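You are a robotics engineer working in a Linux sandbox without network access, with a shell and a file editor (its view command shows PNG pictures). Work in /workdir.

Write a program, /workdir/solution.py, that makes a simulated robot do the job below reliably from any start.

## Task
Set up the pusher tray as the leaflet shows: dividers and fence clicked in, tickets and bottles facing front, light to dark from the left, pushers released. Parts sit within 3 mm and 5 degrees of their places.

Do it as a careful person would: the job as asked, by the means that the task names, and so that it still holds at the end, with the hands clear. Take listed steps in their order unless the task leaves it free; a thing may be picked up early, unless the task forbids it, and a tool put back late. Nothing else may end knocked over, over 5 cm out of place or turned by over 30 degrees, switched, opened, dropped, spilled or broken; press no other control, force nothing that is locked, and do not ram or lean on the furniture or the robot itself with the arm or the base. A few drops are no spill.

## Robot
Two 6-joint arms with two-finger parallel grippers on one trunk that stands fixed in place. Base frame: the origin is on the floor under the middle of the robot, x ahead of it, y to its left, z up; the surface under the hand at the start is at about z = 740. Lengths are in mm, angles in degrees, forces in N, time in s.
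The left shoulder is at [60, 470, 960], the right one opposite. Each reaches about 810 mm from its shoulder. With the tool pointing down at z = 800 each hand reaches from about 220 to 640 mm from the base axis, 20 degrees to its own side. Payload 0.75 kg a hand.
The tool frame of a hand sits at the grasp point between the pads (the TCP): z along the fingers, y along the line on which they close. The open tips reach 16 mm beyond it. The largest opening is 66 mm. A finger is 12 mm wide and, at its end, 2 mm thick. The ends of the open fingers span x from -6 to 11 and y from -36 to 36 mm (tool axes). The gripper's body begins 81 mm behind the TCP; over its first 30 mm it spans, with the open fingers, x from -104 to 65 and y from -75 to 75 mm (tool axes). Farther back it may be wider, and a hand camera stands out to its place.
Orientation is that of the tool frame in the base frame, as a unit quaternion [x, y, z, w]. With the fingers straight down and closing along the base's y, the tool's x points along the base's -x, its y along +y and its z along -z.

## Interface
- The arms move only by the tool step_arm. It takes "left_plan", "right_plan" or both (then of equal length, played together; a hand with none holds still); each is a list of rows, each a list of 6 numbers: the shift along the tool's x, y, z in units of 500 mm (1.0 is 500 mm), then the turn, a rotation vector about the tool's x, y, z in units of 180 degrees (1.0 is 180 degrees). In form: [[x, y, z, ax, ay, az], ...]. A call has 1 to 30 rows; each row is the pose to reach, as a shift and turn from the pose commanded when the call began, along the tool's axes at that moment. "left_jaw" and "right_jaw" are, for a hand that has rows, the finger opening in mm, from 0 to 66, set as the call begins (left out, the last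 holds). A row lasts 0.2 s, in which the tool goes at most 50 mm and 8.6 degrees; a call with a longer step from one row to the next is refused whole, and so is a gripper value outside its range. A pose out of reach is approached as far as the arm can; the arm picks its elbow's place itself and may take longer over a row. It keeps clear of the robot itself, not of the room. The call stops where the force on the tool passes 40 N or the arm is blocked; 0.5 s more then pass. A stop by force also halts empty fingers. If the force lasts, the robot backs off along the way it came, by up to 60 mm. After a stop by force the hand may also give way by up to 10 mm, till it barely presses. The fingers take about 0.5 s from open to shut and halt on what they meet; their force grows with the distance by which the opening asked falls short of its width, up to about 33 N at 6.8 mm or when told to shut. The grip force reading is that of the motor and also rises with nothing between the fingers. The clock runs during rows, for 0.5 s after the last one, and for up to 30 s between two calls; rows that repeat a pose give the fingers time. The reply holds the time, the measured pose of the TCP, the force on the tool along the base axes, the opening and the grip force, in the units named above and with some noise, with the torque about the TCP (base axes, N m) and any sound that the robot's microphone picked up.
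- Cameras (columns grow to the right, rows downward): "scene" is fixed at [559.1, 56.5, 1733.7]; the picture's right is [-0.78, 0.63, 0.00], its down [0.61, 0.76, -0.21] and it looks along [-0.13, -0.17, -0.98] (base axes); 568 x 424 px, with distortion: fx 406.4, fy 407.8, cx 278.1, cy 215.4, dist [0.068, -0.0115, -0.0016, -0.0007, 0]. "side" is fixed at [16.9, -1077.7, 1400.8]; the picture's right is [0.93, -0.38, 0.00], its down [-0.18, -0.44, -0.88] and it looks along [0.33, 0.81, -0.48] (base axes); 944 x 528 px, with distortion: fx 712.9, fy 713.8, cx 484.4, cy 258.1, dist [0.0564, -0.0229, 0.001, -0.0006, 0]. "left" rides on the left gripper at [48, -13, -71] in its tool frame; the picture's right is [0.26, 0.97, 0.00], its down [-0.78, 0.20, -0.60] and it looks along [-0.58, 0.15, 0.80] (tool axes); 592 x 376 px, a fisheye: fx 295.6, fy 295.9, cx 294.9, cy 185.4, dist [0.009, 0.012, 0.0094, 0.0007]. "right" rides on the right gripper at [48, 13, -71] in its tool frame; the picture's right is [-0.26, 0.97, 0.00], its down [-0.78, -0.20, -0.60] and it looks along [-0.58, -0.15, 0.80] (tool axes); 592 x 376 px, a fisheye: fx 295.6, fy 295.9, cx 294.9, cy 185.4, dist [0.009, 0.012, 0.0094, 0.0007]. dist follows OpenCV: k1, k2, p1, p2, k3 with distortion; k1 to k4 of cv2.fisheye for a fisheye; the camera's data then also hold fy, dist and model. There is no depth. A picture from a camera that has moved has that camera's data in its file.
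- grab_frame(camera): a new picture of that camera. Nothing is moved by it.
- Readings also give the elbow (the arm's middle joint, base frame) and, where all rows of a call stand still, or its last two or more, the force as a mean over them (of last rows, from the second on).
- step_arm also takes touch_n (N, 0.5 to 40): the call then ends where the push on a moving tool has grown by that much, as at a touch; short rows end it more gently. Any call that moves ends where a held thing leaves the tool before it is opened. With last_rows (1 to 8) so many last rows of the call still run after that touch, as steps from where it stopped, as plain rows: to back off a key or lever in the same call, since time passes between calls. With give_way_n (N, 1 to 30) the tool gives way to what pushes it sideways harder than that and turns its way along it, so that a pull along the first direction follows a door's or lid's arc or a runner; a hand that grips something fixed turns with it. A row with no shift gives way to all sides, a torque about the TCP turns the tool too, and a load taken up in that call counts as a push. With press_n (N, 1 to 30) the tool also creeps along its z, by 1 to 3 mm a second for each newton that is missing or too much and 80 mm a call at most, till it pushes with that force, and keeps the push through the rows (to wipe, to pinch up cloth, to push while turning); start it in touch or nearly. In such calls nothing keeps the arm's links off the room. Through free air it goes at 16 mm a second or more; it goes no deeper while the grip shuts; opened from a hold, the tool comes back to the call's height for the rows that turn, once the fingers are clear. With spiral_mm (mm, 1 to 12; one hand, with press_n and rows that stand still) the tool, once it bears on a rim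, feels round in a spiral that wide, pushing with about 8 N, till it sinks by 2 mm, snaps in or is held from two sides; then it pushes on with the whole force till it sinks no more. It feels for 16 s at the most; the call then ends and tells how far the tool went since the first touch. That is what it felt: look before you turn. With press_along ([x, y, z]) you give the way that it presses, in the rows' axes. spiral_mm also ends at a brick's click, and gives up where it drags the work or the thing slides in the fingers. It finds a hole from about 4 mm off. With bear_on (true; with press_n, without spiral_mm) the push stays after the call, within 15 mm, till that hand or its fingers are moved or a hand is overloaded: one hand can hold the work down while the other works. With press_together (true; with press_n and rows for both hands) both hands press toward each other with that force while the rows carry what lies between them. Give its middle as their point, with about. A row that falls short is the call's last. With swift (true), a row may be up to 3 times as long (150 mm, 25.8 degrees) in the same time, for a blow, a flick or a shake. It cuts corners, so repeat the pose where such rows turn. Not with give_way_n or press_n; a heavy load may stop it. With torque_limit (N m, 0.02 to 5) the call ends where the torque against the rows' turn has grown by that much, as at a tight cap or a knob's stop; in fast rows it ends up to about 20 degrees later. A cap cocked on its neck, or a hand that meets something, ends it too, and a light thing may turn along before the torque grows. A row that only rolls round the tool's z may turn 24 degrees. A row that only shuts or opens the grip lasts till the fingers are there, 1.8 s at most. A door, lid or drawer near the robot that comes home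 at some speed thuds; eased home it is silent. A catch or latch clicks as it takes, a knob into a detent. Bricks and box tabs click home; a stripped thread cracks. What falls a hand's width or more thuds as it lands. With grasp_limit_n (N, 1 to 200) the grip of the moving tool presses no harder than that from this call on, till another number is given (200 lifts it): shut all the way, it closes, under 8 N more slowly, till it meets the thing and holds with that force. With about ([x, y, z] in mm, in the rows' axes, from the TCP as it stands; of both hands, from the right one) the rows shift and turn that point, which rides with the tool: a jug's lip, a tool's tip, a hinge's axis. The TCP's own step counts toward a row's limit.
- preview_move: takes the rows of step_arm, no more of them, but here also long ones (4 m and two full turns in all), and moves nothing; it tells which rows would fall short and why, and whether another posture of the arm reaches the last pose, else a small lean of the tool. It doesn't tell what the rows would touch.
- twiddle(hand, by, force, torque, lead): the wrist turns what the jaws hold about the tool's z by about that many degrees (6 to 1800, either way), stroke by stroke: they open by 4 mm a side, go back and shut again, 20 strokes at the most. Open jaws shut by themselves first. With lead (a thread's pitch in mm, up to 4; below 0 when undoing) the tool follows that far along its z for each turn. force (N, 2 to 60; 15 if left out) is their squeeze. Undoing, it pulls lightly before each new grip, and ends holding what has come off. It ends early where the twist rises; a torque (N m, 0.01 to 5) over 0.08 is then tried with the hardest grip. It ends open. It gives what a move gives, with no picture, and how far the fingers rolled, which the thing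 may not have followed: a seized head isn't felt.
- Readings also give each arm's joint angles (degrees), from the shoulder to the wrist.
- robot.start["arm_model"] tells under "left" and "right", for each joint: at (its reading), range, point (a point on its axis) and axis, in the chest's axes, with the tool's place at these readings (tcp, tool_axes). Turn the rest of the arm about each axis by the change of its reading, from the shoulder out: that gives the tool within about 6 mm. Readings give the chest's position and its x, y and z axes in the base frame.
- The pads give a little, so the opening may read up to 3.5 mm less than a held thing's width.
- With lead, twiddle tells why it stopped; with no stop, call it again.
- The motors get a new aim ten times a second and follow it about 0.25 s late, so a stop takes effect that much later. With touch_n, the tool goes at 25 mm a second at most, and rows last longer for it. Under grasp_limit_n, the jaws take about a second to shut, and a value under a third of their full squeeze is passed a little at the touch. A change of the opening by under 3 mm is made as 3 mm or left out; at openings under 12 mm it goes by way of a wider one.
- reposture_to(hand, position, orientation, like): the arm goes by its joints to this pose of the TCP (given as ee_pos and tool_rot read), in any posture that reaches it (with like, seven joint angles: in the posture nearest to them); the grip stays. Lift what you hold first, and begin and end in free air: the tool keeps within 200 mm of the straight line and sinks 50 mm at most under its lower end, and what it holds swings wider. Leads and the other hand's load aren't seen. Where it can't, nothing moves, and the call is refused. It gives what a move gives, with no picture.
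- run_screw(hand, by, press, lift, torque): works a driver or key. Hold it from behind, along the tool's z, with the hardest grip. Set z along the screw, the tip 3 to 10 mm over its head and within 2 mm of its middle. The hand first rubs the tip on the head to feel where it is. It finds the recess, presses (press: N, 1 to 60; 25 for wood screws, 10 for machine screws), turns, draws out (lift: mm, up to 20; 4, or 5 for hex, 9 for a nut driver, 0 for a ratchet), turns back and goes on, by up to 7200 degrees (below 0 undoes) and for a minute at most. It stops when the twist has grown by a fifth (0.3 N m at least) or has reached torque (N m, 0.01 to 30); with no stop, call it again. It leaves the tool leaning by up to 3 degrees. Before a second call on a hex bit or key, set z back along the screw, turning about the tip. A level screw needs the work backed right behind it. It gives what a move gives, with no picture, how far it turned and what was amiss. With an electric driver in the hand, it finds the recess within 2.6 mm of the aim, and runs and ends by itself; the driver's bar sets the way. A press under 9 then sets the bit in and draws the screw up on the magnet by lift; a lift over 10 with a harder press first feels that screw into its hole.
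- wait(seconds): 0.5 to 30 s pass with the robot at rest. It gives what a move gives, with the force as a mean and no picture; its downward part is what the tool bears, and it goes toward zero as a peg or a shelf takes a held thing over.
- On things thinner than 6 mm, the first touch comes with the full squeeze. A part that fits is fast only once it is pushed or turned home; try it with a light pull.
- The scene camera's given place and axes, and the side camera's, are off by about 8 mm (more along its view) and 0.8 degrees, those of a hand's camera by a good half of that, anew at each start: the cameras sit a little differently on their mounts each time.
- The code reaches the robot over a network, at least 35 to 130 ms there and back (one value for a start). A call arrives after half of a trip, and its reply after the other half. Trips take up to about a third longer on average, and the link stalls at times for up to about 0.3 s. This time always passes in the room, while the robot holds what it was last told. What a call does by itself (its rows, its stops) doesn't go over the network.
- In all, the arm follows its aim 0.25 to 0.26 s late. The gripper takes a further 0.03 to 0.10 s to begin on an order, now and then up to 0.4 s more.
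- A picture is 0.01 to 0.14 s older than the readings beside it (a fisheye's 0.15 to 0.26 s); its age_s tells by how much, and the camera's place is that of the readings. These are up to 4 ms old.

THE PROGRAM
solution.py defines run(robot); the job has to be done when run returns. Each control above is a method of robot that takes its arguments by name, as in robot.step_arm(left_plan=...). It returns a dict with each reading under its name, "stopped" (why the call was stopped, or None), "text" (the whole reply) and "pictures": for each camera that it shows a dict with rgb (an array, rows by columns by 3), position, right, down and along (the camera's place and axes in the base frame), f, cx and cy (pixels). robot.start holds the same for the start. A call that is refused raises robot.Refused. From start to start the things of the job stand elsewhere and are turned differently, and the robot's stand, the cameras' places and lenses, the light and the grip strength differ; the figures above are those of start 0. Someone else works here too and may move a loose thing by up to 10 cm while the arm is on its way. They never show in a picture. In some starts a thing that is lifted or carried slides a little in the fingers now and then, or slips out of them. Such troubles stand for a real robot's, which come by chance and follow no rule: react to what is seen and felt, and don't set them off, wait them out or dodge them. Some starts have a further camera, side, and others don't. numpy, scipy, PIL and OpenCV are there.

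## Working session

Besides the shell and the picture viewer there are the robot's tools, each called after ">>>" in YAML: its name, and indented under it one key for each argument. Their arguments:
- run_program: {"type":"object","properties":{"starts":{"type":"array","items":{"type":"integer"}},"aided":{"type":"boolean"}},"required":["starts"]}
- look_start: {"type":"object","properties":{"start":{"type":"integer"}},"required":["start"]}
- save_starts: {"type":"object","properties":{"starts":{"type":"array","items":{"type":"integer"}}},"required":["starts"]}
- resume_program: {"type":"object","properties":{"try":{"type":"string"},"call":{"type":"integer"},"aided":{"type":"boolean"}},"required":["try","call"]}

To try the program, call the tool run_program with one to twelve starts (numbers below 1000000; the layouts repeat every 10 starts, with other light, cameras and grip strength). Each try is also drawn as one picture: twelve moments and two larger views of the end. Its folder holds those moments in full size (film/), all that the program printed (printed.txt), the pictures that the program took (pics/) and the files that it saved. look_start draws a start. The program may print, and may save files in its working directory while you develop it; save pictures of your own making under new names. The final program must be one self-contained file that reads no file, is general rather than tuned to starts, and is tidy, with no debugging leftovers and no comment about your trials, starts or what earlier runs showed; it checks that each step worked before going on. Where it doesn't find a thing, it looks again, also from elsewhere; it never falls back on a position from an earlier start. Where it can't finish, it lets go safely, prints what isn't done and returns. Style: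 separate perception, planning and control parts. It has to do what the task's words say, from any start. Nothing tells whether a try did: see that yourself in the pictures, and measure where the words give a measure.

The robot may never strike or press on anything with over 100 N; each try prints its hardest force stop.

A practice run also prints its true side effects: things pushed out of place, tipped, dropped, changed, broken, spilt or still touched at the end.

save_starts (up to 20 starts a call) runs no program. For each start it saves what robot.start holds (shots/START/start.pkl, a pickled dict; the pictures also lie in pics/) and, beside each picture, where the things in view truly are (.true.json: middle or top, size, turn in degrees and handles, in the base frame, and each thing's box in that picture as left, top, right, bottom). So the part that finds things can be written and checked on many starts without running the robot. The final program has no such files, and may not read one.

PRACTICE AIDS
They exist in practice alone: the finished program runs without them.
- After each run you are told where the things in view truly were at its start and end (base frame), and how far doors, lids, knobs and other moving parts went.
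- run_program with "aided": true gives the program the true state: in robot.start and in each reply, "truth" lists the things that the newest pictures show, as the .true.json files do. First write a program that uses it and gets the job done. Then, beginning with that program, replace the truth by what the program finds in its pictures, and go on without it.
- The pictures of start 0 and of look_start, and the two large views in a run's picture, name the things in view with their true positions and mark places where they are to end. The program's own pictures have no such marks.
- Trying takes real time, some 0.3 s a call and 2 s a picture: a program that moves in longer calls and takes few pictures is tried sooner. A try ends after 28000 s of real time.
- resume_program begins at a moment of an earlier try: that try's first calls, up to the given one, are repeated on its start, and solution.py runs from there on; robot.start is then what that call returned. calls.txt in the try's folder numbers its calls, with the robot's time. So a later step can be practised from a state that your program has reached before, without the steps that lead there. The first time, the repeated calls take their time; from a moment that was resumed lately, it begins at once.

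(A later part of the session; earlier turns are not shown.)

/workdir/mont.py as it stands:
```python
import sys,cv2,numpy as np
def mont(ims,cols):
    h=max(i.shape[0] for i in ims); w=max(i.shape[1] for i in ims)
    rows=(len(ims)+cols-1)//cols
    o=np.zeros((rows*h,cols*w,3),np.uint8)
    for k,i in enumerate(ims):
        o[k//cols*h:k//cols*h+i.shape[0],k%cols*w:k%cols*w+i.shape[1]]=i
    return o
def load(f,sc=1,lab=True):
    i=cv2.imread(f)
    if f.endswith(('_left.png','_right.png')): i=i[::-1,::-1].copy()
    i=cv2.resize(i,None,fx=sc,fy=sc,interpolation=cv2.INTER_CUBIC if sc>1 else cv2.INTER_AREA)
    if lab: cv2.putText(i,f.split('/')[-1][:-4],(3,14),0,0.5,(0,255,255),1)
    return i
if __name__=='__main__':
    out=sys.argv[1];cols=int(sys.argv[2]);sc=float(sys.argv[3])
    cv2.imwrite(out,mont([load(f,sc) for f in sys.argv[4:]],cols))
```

>>> run_program:
  starts: [1000,1001,1002,1003,1004,1005,1006,1007,1008,1009]

```text
start 1000: the program ran to its end; ended at 984 s after 610 calls; force stops 0; side effects: none; picture: runs/030_start1000/film.png
truly, at the start (base frame, mm): pusher tray middle [392.0, -78.0, 749.0], turned -89.0 degrees; ivory price ticket middle [304.0, 185.0, 766.0], turned -102.0 degrees; flat ivory foundation bottle middle [321.0, -238.0, 787.0], turned -72.0 degrees; flat ivory foundation bottle middle [421.0, -391.0, 787.0], turned -77.0 degrees; flat ivory foundation bottle middle [468.0, -303.0, 787.0], turned -112.0 degrees; tan price ticket middle [290.0, 117.0, 766.0], turned -102.0 degrees; flat tan foundation bottle middle [316.0, -303.0, 787.0], turned -100.0 degrees; flat tan foundation bottle middle [377.0, -241.0, 787.0], turned -86.0 degrees; flat tan foundation bottle middle [591.0, -313.0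, 787.0], turned -78.0 degrees; cocoa price ticket middle [319.0, 254.0, 766.0], turned -102.0 degrees; flat cocoa foundation bottle middle [332.0, -377.0, 787.0], turned -74.0 degrees; flat cocoa foundation bottle middle [380.0, -310.0, 787.0], turned -77.0 degrees; flat cocoa foundation bottle middle [554.0, -189.0, 787.0], turned -91.0 degrees; lane divider middle [514.0, 277.0, 759.0], turned -67.0 degrees; lane divider middle [507.0, 207.0, 759.0], turned -84.0 degrees; lane divider middle [492.0, 149.0, 759.0], turned -95.0 degrees
truly, at the end (base frame, mm): pusher tray middle [392.0, -78.0, 749.0], turned -89.0 degrees; ivory price ticket middle [293.0, -27.0, 767.0], turned -89.0 degrees; flat ivory foundation bottle middle [329.0, -28.0, 805.0], turned -89.0 degrees; flat ivory foundation bottle middle [381.0, -25.0, 805.0], turned -89.0 degrees; flat ivory foundation bottle middle [355.0, -27.0, 805.0], turned -89.0 degrees; tan price ticket middle [294.0, -79.0, 767.0], turned -89.0 degrees; flat tan foundation bottle middle [356.0, -78.0, 805.0], turned -89.0 degrees; flat tan foundation bottle middle [330.0, -78.0, 805.0], turned -89.0 degrees; flat tan foundation bottle middle [382.0, -78.0, 805.0], turned -89.0 degrees; cocoa price ticket middle [294.0, -131.0, 767.0], turned -89.0 degrees; flat cocoa foundation bottle middle [383.0, -131.0, 805.0], turned -89.0 degrees; flat cocoa foundation bottle middle [331.0, -132.0, 805.0], turned -89.0 degrees; flat cocoa foundation bottle middle [357.0, -130.0, 805.0], turned -89.0 degrees; lane divider middle [408.0, 1.0, 771.0], turned -89.0 degrees; lane divider middle [409.0, -51.0, 771.0], turned -89.0 degrees; lane divider middle [410.0, -103.0, 771.0], turned -89.0 degrees

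start 1001: the program ran to its end; ended at 1425 s after 829 calls; force stops 0; side effects: none; picture: runs/030_start1001/film.png
truly, at the start (base frame, mm): pusher tray middle [400.0, -94.0, 749.0], turned -91.0 degrees; ivory price ticket middle [275.0, 124.0, 766.0], turned -89.0 degrees; flat ivory foundation bottle middle [328.0, -238.0, 787.0], turned -90.0 degrees; flat ivory foundation bottle middle [414.0, -375.0, 787.0], turned -122.0 degrees; flat ivory foundation bottle middle [469.0, -305.0, 787.0], turned -82.0 degrees; tan price ticket middle [276.0, 54.0, 766.0], turned -89.0 degrees; flat tan foundation bottle middle [270.0, -233.0, 787.0], turned -82.0 degrees; flat tan foundation bottle middle [401.0, -229.0, 787.0], turned -79.0 degrees; flat tan foundation bottle middle [514.0, -396.0, 787.0], turned -90.0 degrees; cocoa price ticket middle [274.0, 194.0, 766.0], turned -89.0 degrees; flat cocoa foundation bottle middle [326.0, -333.0, 787.0], turned -106.0 degrees; flat cocoa foundation bottle middle [385.0, -299.0, 787.0], turned -80.0 degrees; flat cocoa foundation bottle middle [518.0, -233.0, 787.0], turned -83.0 degrees; lane divider middle [542.0, 259.0, 759.0], turned -88.0 degrees; lane divider middle [597.0, 192.0, 759.0], turned -96.0 degrees; lane divider middle [547.0, 145.0, 759.0], turned -92.0 degrees
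truly, at the end (base frame, mm): pusher tray middle [400.0, -94.0, 749.0], turned -91.0 degrees; ivory price ticket middle [302.0, -39.0, 767.0], turned -91.0 degrees; flat ivory foundation bottle middle [338.0, -42.0, 805.0], turned -91.0 degrees; flat ivory foundation bottle middle [390.0, -42.0, 805.0], turned -91.0 degrees; flat ivory foundation bottle middle [365.0, -40.0, 805.0], turned -91.0 degrees; tan price ticket middle [301.0, -93.0, 767.0], turned -91.0 degrees; flat tan foundation bottle middle [338.0, -92.0, 805.0], turned -91.0 degrees; flat tan foundation bottle middle [390.0, -95.0, 805.0], turned -91.0 degrees; flat tan foundation bottle middle [364.0, -94.0, 805.0], turned -91.0 degrees; cocoa price ticket middle [300.0, -144.0, 767.0], turned -91.0 degrees; flat cocoa foundation bottle middle [389.0, -145.0, 805.0], turned -91.0 degrees; flat cocoa foundation bottle middle [337.0, -145.0, 805.0], turned -91.0 degrees; flat cocoa foundation bottle middle [363.0, -144.0, 805.0], turned -91.0 degrees; lane divider middle [418.0, -16.0, 771.0], turned -91.0 degrees; lane divider middle [418.0, -68.0, 771.0], turned -91.0 degrees; lane divider middle [417.0, -120.0, 771.0], turned -91.0 degrees
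Trouble: the right arm was stopped: stopped in row 6 (right hand): the held thing left the tool; the commanded pose is now the measured one
Trouble: the right arm was stopped: stopped in row 6 (right hand): the held thing left the tool; the commanded pose is now the measured one
Trouble: the tan bottle is not where it was

start 1002: the program ran to its end; ended at 1266 s after 760 calls; force stops 0; side effects: none; picture: runs/030_start1002/film.png
truly, at the start (base frame, mm): pusher tray middle [441.0, -39.0, 749.0], turned -89.0 degrees; ivory price ticket middle [284.0, 122.0, 766.0], turned -88.0 degrees; flat ivory foundation bottle middle [343.0, -189.0, 787.0], turned -115.0 degrees; flat ivory foundation bottle middle [438.0, -403.0, 787.0], turned -74.0 degrees; flat ivory foundation bottle middle [597.0, -312.0, 787.0], turned -103.0 degrees; tan price ticket middle [287.0, 52.0, 766.0], turned -88.0 degrees; flat tan foundation bottle middle [306.0, -275.0, 787.0], turned -59.0 degrees; flat tan foundation bottle middle [402.0, -215.0, 787.0], turned -75.0 degrees; flat tan foundation bottle middle [476.0, -296.0, 787.0], turned -86.0 degrees; cocoa price ticket middle [281.0, 192.0, 766.0], turned -88.0 degrees; flat cocoa foundation bottle middle [281.0, -351.0, 787.0], turned -104.0 degrees; flat cocoa foundation bottle middle [400.0, -312.0, 787.0], turned -92.0 degrees; flat cocoa foundation bottle middle [529.0, -194.0, 787.0], turned -99.0 degrees; lane divider middle [516.0, 264.0, 759.0], turned -77.0 degrees; lane divider middle [560.0, 188.0, 759.0], turned -93.0 degrees; lane divider middle [496.0, 140.0, 759.0], turned -86.0 degrees
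truly, at the end (base frame, mm): pusher tray middle [441.0, -39.0, 749.0], turned -89.0 degrees; ivory price ticket middle [341.0, 12.0, 767.0], turned -89.0 degrees; flat ivory foundation bottle middle [377.0, 13.0, 805.0], turned -89.0 degrees; flat ivory foundation bottle middle [429.0, 13.0, 805.0], turned -89.0 degrees; flat ivory foundation bottle middle [403.0, 13.0, 805.0], turned -89.0 degrees; tan price ticket middle [342.0, -40.0, 767.0], turned -89.0 degrees; flat tan foundation bottle middle [404.0, -40.0, 805.0], turned -89.0 degrees; flat tan foundation bottle middle [378.0, -41.0, 805.0], turned -89.0 degrees; flat tan foundation bottle middle [430.0, -41.0, 805.0], turned -89.0 degrees; cocoa price ticket middle [342.0, -92.0, 767.0], turned -89.0 degrees; flat cocoa foundation bottle middle [431.0, -92.0, 805.0], turned -89.0 degrees; flat cocoa foundation bottle middle [405.0, -93.0, 805.0], turned -89.0 degrees; flat cocoa foundation bottle middle [379.0, -93.0, 805.0], turned -89.0 degrees; lane divider middle [457.0, 39.0, 771.0], turned -89.0 degrees; lane divider middle [457.0, -13.0, 771.0], turned -89.0 degrees; lane divider middle [458.0, -65.0, 771.0], turned -89.0 degrees
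Trouble: the ivory bottle does not go in

start 1003: the program ran to its end; ended at 1030 s after 609 calls; force stops 0; side effects: none; picture: runs/030_start1003/film.png
truly, at the start (base frame, mm): pusher tray middle [394.0, -65.0, 749.0], turned -100.0 degrees; ivory price ticket middle [291.0, 188.0, 766.0], turned -102.0 degrees; flat ivory foundation bottle middle [347.0, -225.0, 787.0], turned -86.0 degrees; flat ivory foundation bottle middle [443.0, -378.0, 787.0], turned -77.0 degrees; flat ivory foundation bottle middle [473.0, -309.0, 787.0], turned -88.0 degrees; tan price ticket middle [276.0, 120.0, 766.0], turned -102.0 degrees; flat tan foundation bottle middle [325.0, -305.0, 787.0], turned -84.0 degrees; flat tan foundation bottle middle [432.0, -238.0, 787.0], turned -86.0 degrees; flat tan foundation bottle middle [585.0, -370.0, 787.0], turned -76.0 degrees; cocoa price ticket middle [305.0, 257.0, 766.0], turned -102.0 degrees; flat cocoa foundation bottle middle [281.0, -333.0, 787.0], turned -90.0 degrees; flat cocoa foundation bottle middle [373.0, -350.0, 787.0], turned -96.0 degrees; flat cocoa foundation bottle middle [516.0, -225.0, 787.0], turned -78.0 degrees; lane divider middle [427.0, 309.0, 759.0], turned -89.0 degrees; lane divider middle [504.0, 236.0, 759.0], turned -99.0 degrees; lane divider middle [494.0, 154.0, 759.0], turned -89.0 degrees
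truly, at the end (base frame, mm): pusher tray middle [394.0, -65.0, 749.0], turned -100.0 degrees; ivory price ticket middle [306.0, 3.0, 767.0], turned -100.0 degrees; flat ivory foundation bottle middle [342.0, -3.0, 805.0], turned -100.0 degrees; flat ivory foundation bottle middle [393.0, -13.0, 805.0], turned -100.0 degrees; flat ivory foundation bottle middle [367.0, -8.0, 805.0], turned -100.0 degrees; tan price ticket middle [297.0, -48.0, 767.0], turned -100.0 degrees; flat tan foundation bottle middle [358.0, -59.0, 805.0], turned -100.0 degrees; flat tan foundation bottle middle [333.0, -54.0, 805.0], turned -100.0 degrees; flat tan foundation bottle middle [384.0, -64.0, 805.0], turned -100.0 degrees; cocoa price ticket middle [288.0, -99.0, 767.0], turned -100.0 degrees; flat cocoa foundation bottle middle [349.0, -111.0, 805.0], turned -100.0 degrees; flat cocoa foundation bottle middle [375.0, -115.0, 805.0], turned -100.0 degrees; flat cocoa foundation bottle middle [324.0, -106.0, 805.0], turned -100.0 degrees; lane divider middle [425.0, 9.0, 771.0], turned -100.0 degrees; lane divider middle [416.0, -43.0, 771.0], turned -100.0 degrees; lane divider middle [406.0, -94.0, 771.0], turned -100.0 degrees

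start 1004: the program ran to its end; ended at 1081 s after 657 calls; force stops 0; side effects: none; picture: runs/030_start1004/film.png
truly, at the start (base frame, mm): pusher tray middle [384.0, -68.0, 749.0], turned -79.0 degrees; ivory price ticket middle [301.0, 195.0, 766.0], turned -107.0 degrees; flat ivory foundation bottle middle [347.0, -238.0, 787.0], turned -78.0 degrees; flat ivory foundation bottle middle [422.0, -378.0, 787.0], turned -70.0 degrees; flat ivory foundation bottle middle [503.0, -308.0, 787.0], turned -68.0 degrees; tan price ticket middle [280.0, 129.0, 766.0], turned -107.0 degrees; flat tan foundation bottle middle [321.0, -319.0, 787.0], turned -89.0 degrees; flat tan foundation bottle middle [446.0, -242.0, 787.0], turned -71.0 degrees; flat tan foundation bottle middle [541.0, -413.0, 787.0], turned -75.0 degrees; cocoa price ticket middle [321.0, 262.0, 766.0], turned -107.0 degrees; flat cocoa foundation bottle middle [289.0, -403.0, 787.0], turned -110.0 degrees; flat cocoa foundation bottle middle [383.0, -307.0, 787.0], turned -81.0 degrees; flat cocoa foundation bottle middle [508.0, -244.0, 787.0], turned -93.0 degrees; lane divider middle [552.0, 285.0, 759.0], turned -101.0 degrees; lane divider middle [569.0, 211.0, 759.0], turned -73.0 degrees; lane divider middle [522.0, 138.0, 759.0], turned -87.0 degrees
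truly, at the end (base frame, mm): pusher tray middle [384.0, -68.0, 749.0], turned -79.0 degrees; ivory price ticket middle [277.0, -34.0, 767.0], turned -79.0 degrees; flat ivory foundation bottle middle [312.0, -28.0, 805.0], turned -79.0 degrees; flat ivory foundation bottle middle [364.0, -19.0, 805.0], turned -79.0 degrees; flat ivory foundation bottle middle [338.0, -23.0, 805.0], turned -79.0 degrees; tan price ticket middle [287.0, -86.0, 767.0], turned -79.0 degrees; flat tan foundation bottle middle [348.0, -76.0, 805.0], turned -79.0 degrees; flat tan foundation bottle middle [323.0, -81.0, 805.0], turned -79.0 degrees; flat tan foundation bottle middle [373.0, -69.0, 805.0], turned -79.0 degrees; cocoa price ticket middle [296.0, -138.0, 767.0], turned -79.0 degrees; flat cocoa foundation bottle middle [383.0, -121.0, 805.0], turned -79.0 degrees; flat cocoa foundation bottle middle [333.0, -131.0, 805.0], turned -79.0 degrees; flat cocoa foundation bottle middle [358.0, -127.0, 805.0], turned -79.0 degrees; lane divider middle [386.0, 12.0, 771.0], turned -79.0 degrees; lane divider middle [396.0, -39.0, 771.0], turned -79.0 degrees; lane divider middle [405.0, -90.0, 771.0], turned -79.0 degrees

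start 1005: the program ran to its end; ended at 1117 s after 663 calls; force stops 0; side effects: none; picture: runs/030_start1005/film.png
truly, at the start (base frame, mm): pusher tray middle [406.0, -64.0, 749.0], turned -82.0 degrees; ivory price ticket middle [316.0, 162.0, 766.0], turned -97.0 degrees; flat ivory foundation bottle middle [333.0, -217.0, 787.0], turned -59.0 degrees; flat ivory foundation bottle middle [435.0, -412.0, 787.0], turned -80.0 degrees; flat ivory foundation bottle middle [473.0, -318.0, 787.0], turned -81.0 degrees; tan price ticket middle [308.0, 93.0, 766.0], turned -97.0 degrees; flat tan foundation bottle middle [347.0, -315.0, 787.0], turned -121.0 degrees; flat tan foundation bottle middle [430.0, -217.0, 787.0], turned -91.0 degrees; flat tan foundation bottle middle [494.0, -390.0, 787.0], turned -73.0 degrees; cocoa price ticket middle [324.0, 232.0, 766.0], turned -97.0 degrees; flat cocoa foundation bottle middle [276.0, -282.0, 787.0], turned -82.0 degrees; flat cocoa foundation bottle middle [408.0, -342.0, 787.0], turned -80.0 degrees; flat cocoa foundation bottle middle [484.0, -213.0, 787.0], turned -92.0 degrees; lane divider middle [561.0, 278.0, 759.0], turned -67.0 degrees; lane divider middle [542.0, 199.0, 759.0], turned -91.0 degrees; lane divider middle [540.0, 149.0, 759.0], turned -89.0 degrees
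truly, at the end (base frame, mm): pusher tray middle [406.0, -64.0, 749.0], turned -82.0 degrees; ivory price ticket middle [301.0, -27.0, 767.0], turned -82.0 degrees; flat ivory foundation bottle middle [337.0, -22.0, 805.0], turned -82.0 degrees; flat ivory foundation bottle middle [389.0, -14.0, 805.0], turned -82.0 degrees; flat ivory foundation bottle middle [363.0, -18.0, 805.0], turned -82.0 degrees; tan price ticket middle [308.0, -77.0, 767.0], turned -82.0 degrees; flat tan foundation bottle middle [370.0, -71.0, 805.0], turned -82.0 degrees; flat tan foundation bottle middle [344.0, -72.0, 805.0], turned -82.0 degrees; flat tan foundation bottle middle [396.0, -66.0, 805.0], turned -82.0 degrees; cocoa price ticket middle [316.0, -130.0, 767.0], turned -82.0 degrees; flat cocoa foundation bottle middle [378.0, -121.0, 805.0], turned -82.0 degrees; flat cocoa foundation bottle middle [403.0, -118.0, 805.0], turned -82.0 degrees; flat cocoa foundation bottle middle [352.0, -126.0, 805.0], turned -82.0 degrees; lane divider middle [412.0, 16.0, 771.0], turned -82.0 degrees; lane divider middle [420.0, -36.0, 771.0], turned -82.0 degrees; lane divider middle [427.0, -87.0, 771.0], turned -82.0 degrees

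start 1006: the program ran to its end; ended at 1045 s after 634 calls; force stops 0; side effects: none; picture: runs/030_start1006/film.png
truly, at the start (base frame, mm): pusher tray middle [372.0, -61.0, 749.0], turned -99.0 degrees; ivory price ticket middle [258.0, 217.0, 766.0], turned -89.0 degrees; flat ivory foundation bottle middle [343.0, -220.0, 787.0], turned -63.0 degrees; flat ivory foundation bottle middle [423.0, -405.0, 787.0], turned -73.0 degrees; flat ivory foundation bottle middle [574.0, -331.0, 787.0], turned -111.0 degrees; tan price ticket middle [259.0, 147.0, 766.0], turned -89.0 degrees; flat tan foundation bottle middle [277.0, -334.0, 787.0], turned -115.0 degrees; flat tan foundation bottle middle [438.0, -231.0, 787.0], turned -87.0 degrees; flat tan foundation bottle middle [513.0, -381.0, 787.0], turned -121.0 degrees; cocoa price ticket middle [257.0, 287.0, 766.0], turned -89.0 degrees; flat cocoa foundation bottle middle [298.0, -415.0, 787.0], turned -99.0 degrees; flat cocoa foundation bottle middle [357.0, -298.0, 787.0], turned -73.0 degrees; flat cocoa foundation bottle middle [526.0, -232.0, 787.0], turned -129.0 degrees; lane divider middle [594.0, 273.0, 759.0], turned -67.0 degrees; lane divider middle [545.0, 205.0, 759.0], turned -90.0 degrees; lane divider middle [468.0, 149.0, 759.0], turned -87.0 degrees
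truly, at the end (base frame, mm): pusher tray middle [372.0, -61.0, 749.0], turned -99.0 degrees; ivory price ticket middle [282.0, 5.0, 767.0], turned -99.0 degrees; flat ivory foundation bottle middle [317.0, -2.0, 805.0], turned -99.0 degrees; flat ivory foundation bottle middle [369.0, -8.0, 805.0], turned -99.0 degrees; flat ivory foundation bottle middle [344.0, -3.0, 805.0], turned -99.0 degrees; tan price ticket middle [273.0, -46.0, 767.0], turned -99.0 degrees; flat tan foundation bottle middle [336.0, -55.0, 805.0], turned -99.0 degrees; flat tan foundation bottle middle [310.0, -52.0, 805.0], turned -99.0 degrees; flat tan foundation bottle middle [361.0, -61.0, 805.0], turned -99.0 degrees; cocoa price ticket middle [266.0, -97.0, 767.0], turned -99.0 degrees; flat cocoa foundation bottle middle [353.0, -111.0, 805.0], turned -99.0 degrees; flat cocoa foundation bottle middle [302.0, -103.0, 805.0], turned -99.0 degrees; flat cocoa foundation bottle middle [328.0, -107.0, 805.0], turned -99.0 degrees; lane divider middle [400.0, 14.0, 771.0], turned -99.0 degrees; lane divider middle [392.0, -37.0, 771.0], turned -99.0 degrees; lane divider middle [384.0, -89.0, 771.0], turned -99.0 degrees
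Trouble: the right arm was stopped: stopped in row 6 (right hand): the held thing left the tool; the commanded pose is now the measured one

start 1007: the program ran to its end; ended at 1259 s after 715 calls; force stops 0; side effects: none; picture: runs/030_start1007/film.png
truly, at the start (base frame, mm): pusher tray middle [469.0, -83.0, 749.0], turned -98.0 degrees; ivory price ticket middle [340.0, 211.0, 766.0], turned -80.0 degrees; flat ivory foundation bottle middle [301.0, -232.0, 787.0], turned -56.0 degrees; flat ivory foundation bottle middle [470.0, -401.0, 787.0], turned -74.0 degrees; flat ivory foundation bottle middle [564.0, -319.0, 787.0], turned -68.0 degrees; tan price ticket middle [352.0, 142.0, 766.0], turned -80.0 degrees; flat tan foundation bottle middle [367.0, -247.0, 787.0], turned -73.0 degrees; flat tan foundation bottle middle [445.0, -233.0, 787.0], turned -61.0 degrees; flat tan foundation bottle middle [558.0, -398.0, 787.0], turned -93.0 degrees; cocoa price ticket middle [328.0, 280.0, 766.0], turned -80.0 degrees; flat cocoa foundation bottle middle [360.0, -375.0, 787.0], turned -70.0 degrees; flat cocoa foundation bottle middle [491.0, -310.0, 787.0], turned -91.0 degrees; flat cocoa foundation bottle middle [501.0, -235.0, 787.0], turned -87.0 degrees; lane divider middle [564.0, 285.0, 759.0], turned -69.0 degrees; lane divider middle [573.0, 223.0, 759.0], turned -95.0 degrees; lane divider middle [504.0, 61.0, 759.0], turned -80.0 degrees
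truly, at the end (base frame, mm): pusher tray middle [469.0, -84.0, 749.0], turned -98.0 degrees; ivory price ticket middle [379.0, -17.0, 767.0], turned -98.0 degrees; flat ivory foundation bottle middle [415.0, -24.0, 805.0], turned -98.0 degrees; flat ivory foundation bottle middle [466.0, -31.0, 805.0], turned -98.0 degrees; flat ivory foundation bottle middle [440.0, -29.0, 805.0], turned -98.0 degrees; tan price ticket middle [371.0, -69.0, 767.0], turned -98.0 degrees; flat tan foundation bottle middle [433.0, -79.0, 805.0], turned -98.0 degrees; flat tan foundation bottle middle [407.0, -75.0, 805.0], turned -98.0 degrees; flat tan foundation bottle middle [459.0, -81.0, 805.0], turned -98.0 degrees; cocoa price ticket middle [363.0, -121.0, 767.0], turned -99.0 degrees; flat cocoa foundation bottle middle [451.0, -133.0, 805.0], turned -98.0 degrees; flat cocoa foundation bottle middle [425.0, -132.0, 805.0], turned -98.0 degrees; flat cocoa foundation bottle middle [400.0, -127.0, 805.0], turned -98.0 degrees; lane divider middle [497.0, -9.0, 771.0], turned -98.0 degrees; lane divider middle [490.0, -60.0, 771.0], turned -98.0 degrees; lane divider middle [475.0, -163.0, 771.0], turned -98.0 degrees
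Trouble: the right arm was stopped: stopped in row 6 (right hand): the held thing left the tool; the commanded pose is now the measured one

start 1008: the program ran to its end; ended at 1050 s after 636 calls; force stops 0; side effects: none; picture: runs/030_start1008/film.png
truly, at the start (base frame, mm): pusher tray middle [447.0, -39.0, 749.0], turned -95.0 degrees; ivory price ticket middle [298.0, 194.0, 766.0], turned -83.0 degrees; flat ivory foundation bottle middle [345.0, -237.0, 787.0], turned -97.0 degrees; flat ivory foundation bottle middle [420.0, -399.0, 787.0], turned -93.0 degrees; flat ivory foundation bottle middle [549.0, -327.0, 787.0], turned -87.0 degrees; tan price ticket middle [307.0, 125.0, 766.0], turned -83.0 degrees; flat tan foundation bottle middle [282.0, -222.0, 787.0], turned -89.0 degrees; flat tan foundation bottle middle [405.0, -206.0, 787.0], turned -73.0 degrees; flat tan foundation bottle middle [472.0, -320.0, 787.0], turned -71.0 degrees; cocoa price ticket middle [290.0, 263.0, 766.0], turned -83.0 degrees; flat cocoa foundation bottle middle [303.0, -410.0, 787.0], turned -83.0 degrees; flat cocoa foundation bottle middle [341.0, -318.0, 787.0], turned -68.0 degrees; flat cocoa foundation bottle middle [464.0, -195.0, 787.0], turned -66.0 degrees; lane divider middle [480.0, 287.0, 759.0], turned -86.0 degrees; lane divider middle [537.0, 237.0, 759.0], turned -80.0 degrees; lane divider middle [476.0, 145.0, 759.0], turned -95.0 degrees
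truly, at the end (base frame, mm): pusher tray middle [447.0, -39.0, 749.0], turned -95.0 degrees; ivory price ticket middle [353.0, 21.0, 767.0], turned -95.0 degrees; flat ivory foundation bottle middle [389.0, 19.0, 805.0], turned -95.0 degrees; flat ivory foundation bottle middle [441.0, 15.0, 805.0], turned -95.0 degrees; flat ivory foundation bottle middle [415.0, 16.0, 805.0], turned -95.0 degrees; tan price ticket middle [349.0, -29.0, 767.0], turned -95.0 degrees; flat tan foundation bottle middle [410.0, -37.0, 805.0], turned -95.0 degrees; flat tan foundation bottle middle [385.0, -34.0, 805.0], turned -95.0 degrees; flat tan foundation bottle middle [436.0, -39.0, 805.0], turned -95.0 degrees; cocoa price ticket middle [344.0, -81.0, 767.0], turned -95.0 degrees; flat cocoa foundation bottle middle [432.0, -91.0, 805.0], turned -95.0 degrees; flat cocoa foundation bottle middle [406.0, -89.0, 805.0], turned -95.0 degrees; flat cocoa foundation bottle middle [380.0, -86.0, 805.0], turned -95.0 degrees; lane divider middle [471.0, 37.0, 771.0], turned -95.0 degrees; lane divider middle [466.0, -14.0, 771.0], turned -95.0 degrees; lane divider middle [461.0, -66.0, 771.0], turned -95.0 degrees

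start 1009: the program ran to its end; ended at 980 s after 609 calls; force stops 0; side effects: none; picture: runs/030_start1009/film.png
truly, at the start (base frame, mm): pusher tray middle [397.0, -43.0, 749.0], turned -89.0 degrees; ivory price ticket middle [301.0, 175.0, 766.0], turned -104.0 degrees; flat ivory foundation bottle middle [293.0, -212.0, 787.0], turned -87.0 degrees; flat ivory foundation bottle middle [408.0, -379.0, 787.0], turned -107.0 degrees; flat ivory foundation bottle middle [500.0, -312.0, 787.0], turned -115.0 degrees; tan price ticket middle [283.0, 107.0, 766.0], turned -104.0 degrees; flat tan foundation bottle middle [332.0, -314.0, 787.0], turned -102.0 degrees; flat tan foundation bottle middle [357.0, -209.0, 787.0], turned -87.0 degrees; flat tan foundation bottle middle [569.0, -364.0, 787.0], turned -73.0 degrees; cocoa price ticket middle [318.0, 243.0, 766.0], turned -104.0 degrees; flat cocoa foundation bottle middle [299.0, -408.0, 787.0], turned -115.0 degrees; flat cocoa foundation bottle middle [418.0, -186.0, 787.0], turned -104.0 degrees; flat cocoa foundation bottle middle [414.0, -266.0, 787.0], turned -105.0 degrees; lane divider middle [495.0, 308.0, 759.0], turned -97.0 degrees; lane divider middle [571.0, 232.0, 759.0], turned -63.0 degrees; lane divider middle [505.0, 155.0, 759.0], turned -90.0 degrees
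truly, at the end (base frame, mm): pusher tray middle [396.0, -43.0, 749.0], turned -89.0 degrees; ivory price ticket middle [297.0, 8.0, 767.0], turned -89.0 degrees; flat ivory foundation bottle middle [333.0, 9.0, 805.0], turned -89.0 degrees; flat ivory foundation bottle middle [385.0, 11.0, 805.0], turned -89.0 degrees; flat ivory foundation bottle middle [359.0, 9.0, 805.0], turned -89.0 degrees; tan price ticket middle [297.0, -44.0, 767.0], turned -89.0 degrees; flat tan foundation bottle middle [360.0, -44.0, 805.0], turned -89.0 degrees; flat tan foundation bottle middle [334.0, -44.0, 805.0], turned -89.0 degrees; flat tan foundation bottle middle [386.0, -43.0, 805.0], turned -89.0 degrees; cocoa price ticket middle [298.0, -95.0, 767.0], turned -89.0 degrees; flat cocoa foundation bottle middle [387.0, -96.0, 805.0], turned -89.0 degrees; flat cocoa foundation bottle middle [335.0, -97.0, 805.0], turned -89.0 degrees; flat cocoa foundation bottle middle [361.0, -96.0, 805.0], turned -89.0 degrees; lane divider middle [413.0, 35.0, 771.0], turned -90.0 degrees; lane divider middle [413.0, -17.0, 771.0], turned -89.0 degrees; lane divider middle [414.0, -69.0, 771.0], turned -89.0 degrees
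```

```bash
cd /workdir && cp -r src src_030 && cp solution.py v/solution_030.py && ls runs/030_start1002 runs/030_start1002/film | tr '\n' ' '; cat > dev/ends.py <<'X'
import sys,glob,os,cv2;sys.path.insert(0,'/workdir')
from mont import mont
ims=[]
for r in sorted(glob.glob(f'/workdir/runs/{sys.argv[1]}_*')):
    fs=sorted(glob.glob(r+'/pics/*.png'),key=lambda f:int(os.path.basename(f).split('_')[0]))
    im=cv2.imread(fs[int(sys.argv[2]) if len(sys.argv)>2 else -4])[::-1,::-1][40:330,120:480].copy();cv2.putText(im,r.split('start')[1],(3,14),0,.5,(0,255,255),1);ims.append(im)
cv2.imwrite('/workdir/v/a.png',mont(ims,5))
X
python3 dev/ends.py 030; head -c 600 runs/030_start1002/calls.txt; grep -c . runs/030_start1002/calls.txt
```

```text
runs/030_start1002: calls.txt film film.png pics printed.txt solution.py  runs/030_start1002/film: 00_0s.png 01_38s.png 02_87s.png 03_127s.png 04_209s.png 05_290s.png 06_450s.png 07_621s.png 08_810s.png 09_949s.png 10_1110s.png 11_1266s.png 1 2.2 s reposture_to
2 3.4 s step_arm
3 3.5 s grab_frame
4 4.9 s step_arm
5 4.9 s grab_frame
6 8.2 s step_arm
7 9.9 s reposture_to
8 11.1 s step_arm
9 11.1 s grab_frame
10 12.5 s step_arm
11 12.6 s grab_frame
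12 16.1 s step_arm
13 16.2 s grab_frame
14 20.8 s step_arm
15 20.9 s grab_frame
16 24.0 s step_arm
17 24.1 s grab_frame
18 27.4 s step_arm
19 27.5 s grab_frame
20 30.4 s step_arm
21 30.5 s grab_frame
22 34.2 s step_arm
23 34.2 s grab_frame
24 38.0 s step_arm
25 38.1 s grab_frame
26 41.1 s step_arm
27 41.2 s grab_frame
28 47.7 s step_arm
29 47.8 s grab_frame
30 49.9 s step_arm
31 50.0 s gr760
```

View /workdir/v/a.png

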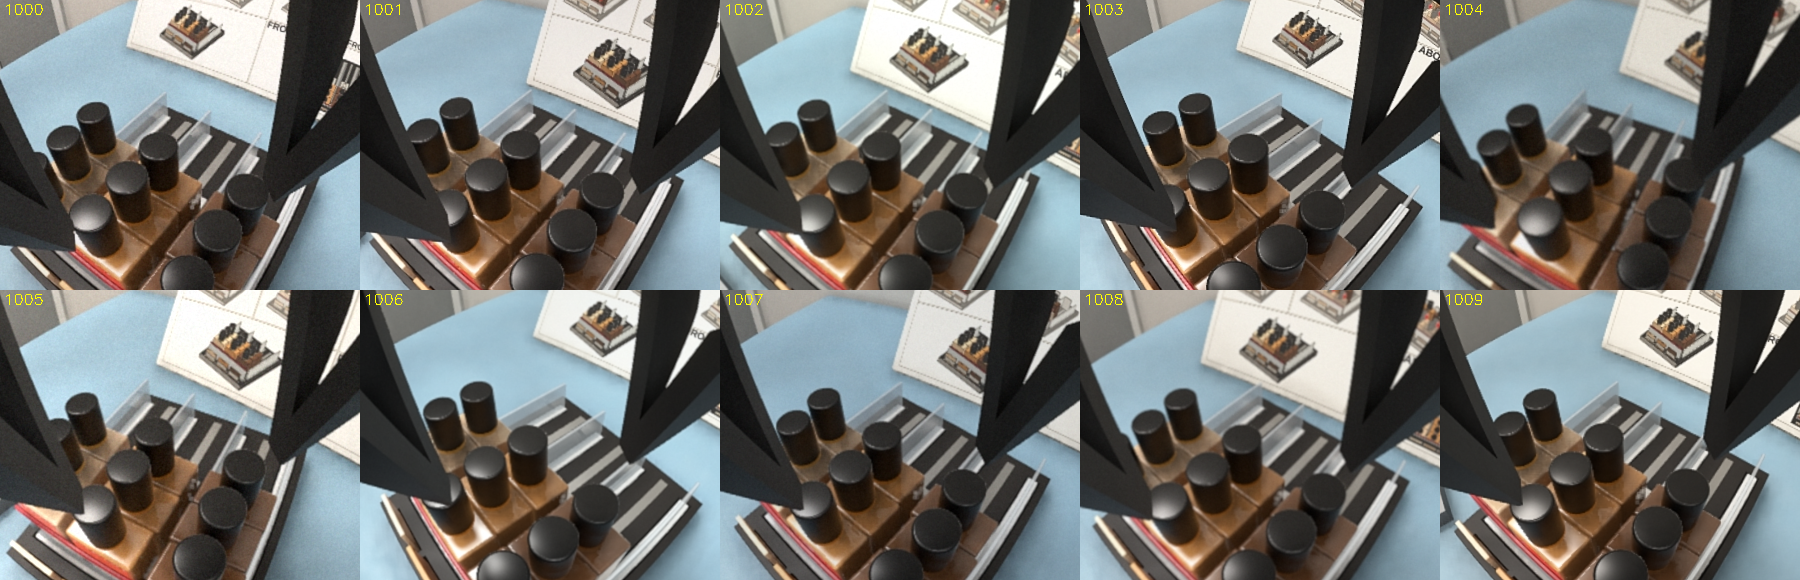

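```bash
cd /workdir; cmp solution.py v/solution_030.py && echo same; wc -l solution.py; ls runs | tail -25; cat runs/030_start1002/printed.txt | tail -40
```

```text
same
2430 solution.py
027_start5058
028_start121
028_start124
028_start126
028_start129
028_start131
028_start133
028_start138
028_start5058
029_start140
029_start142
029_start143
029_start145
029_start146
029_start147
030_start1000
030_start1001
030_start1002
030_start1003
030_start1004
030_start1005
030_start1006
030_start1007
030_start1008
030_start1009
Trouble: the ivory bottle does not go in
```

```bash
cd /workdir; ls runs/030_start1002 | head -20; ls runs/030_start1002/pics | wc -l; grep -n -i -E "stop|touch|left the" runs/030_start1002/calls.txt | cut -c1-220 | head -70; wc -l runs/030_start1002/calls.txt
```

```text
calls.txt
film
film.png
pics
printed.txt
solution.py
330
760 runs/030_start1002/calls.txt
```

```bash
cd /workdir; awk 'length>120' solution.py | wc -l; python3 -m pyflakes solution.py 2>&1 | head; grep -n -E "open\(|pickle|truth|imwrite|\.save|debug|TODO|start [0-9]|trial|earlier run" solution.py | head -20; grep -n "print(" solution.py; sed -n 1,60p solution.py
```

```text
0
python3.13: No module named pyflakes
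2415:                print("Trouble:", error)
2423:            print("The hand is not clear:", error)
2426:        print("Not done:", ", ".join(undone + ["release of %d pushers" % len(parked)] * bool(parked)) or "last check")
import copy
import itertools

import cv2
import numpy as np
from scipy import ndimage
from scipy.optimize import linear_sum_assignment
from scipy.spatial.transform import Rotation


# ======================================================================================
# Geometry: poses are 4 x 4 matrices, lengths are in mm and angles in degrees
# ======================================================================================

def turn(vector):
    """Rotation matrix of a rotation vector."""
    return cv2.Rodrigues(np.radians(np.asarray(vector, float)))[0]


def turn_vector(matrix):
    return Rotation.from_matrix(matrix[:3, :3]).as_rotvec(degrees=True)


def pose(position=(0, 0, 0), rotation=None):
    matrix = np.eye(4)
    matrix[:3, 3] = position
    if rotation is not None:
        matrix[:3, :3] = rotation
    return matrix


def shift(x=0.0, y=0.0, z=0.0):
    return pose((x, y, z))


def spin(x=0.0, y=0.0, z=0.0):
    return pose(rotation=turn((x, y, z)))


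def nudge(six):
    """Pose of a shift and a rotation vector."""
    return pose(six[:3], turn(six[3:6]))


def as_six(matrix):
    return np.r_[matrix[:3, 3], turn_vector(matrix)]


def inverse(matrix):
    return pose(-matrix[:3, :3].T @ matrix[:3, 3], matrix[:3, :3].T)


def carry(matrix, points):
    return np.asarray(points, float) @ matrix[:3, :3].T + matrix[:3, 3]


def flat_pose(x, y, z, yaw):
    return pose((x, y, z), turn((0, 0, yaw)))
```

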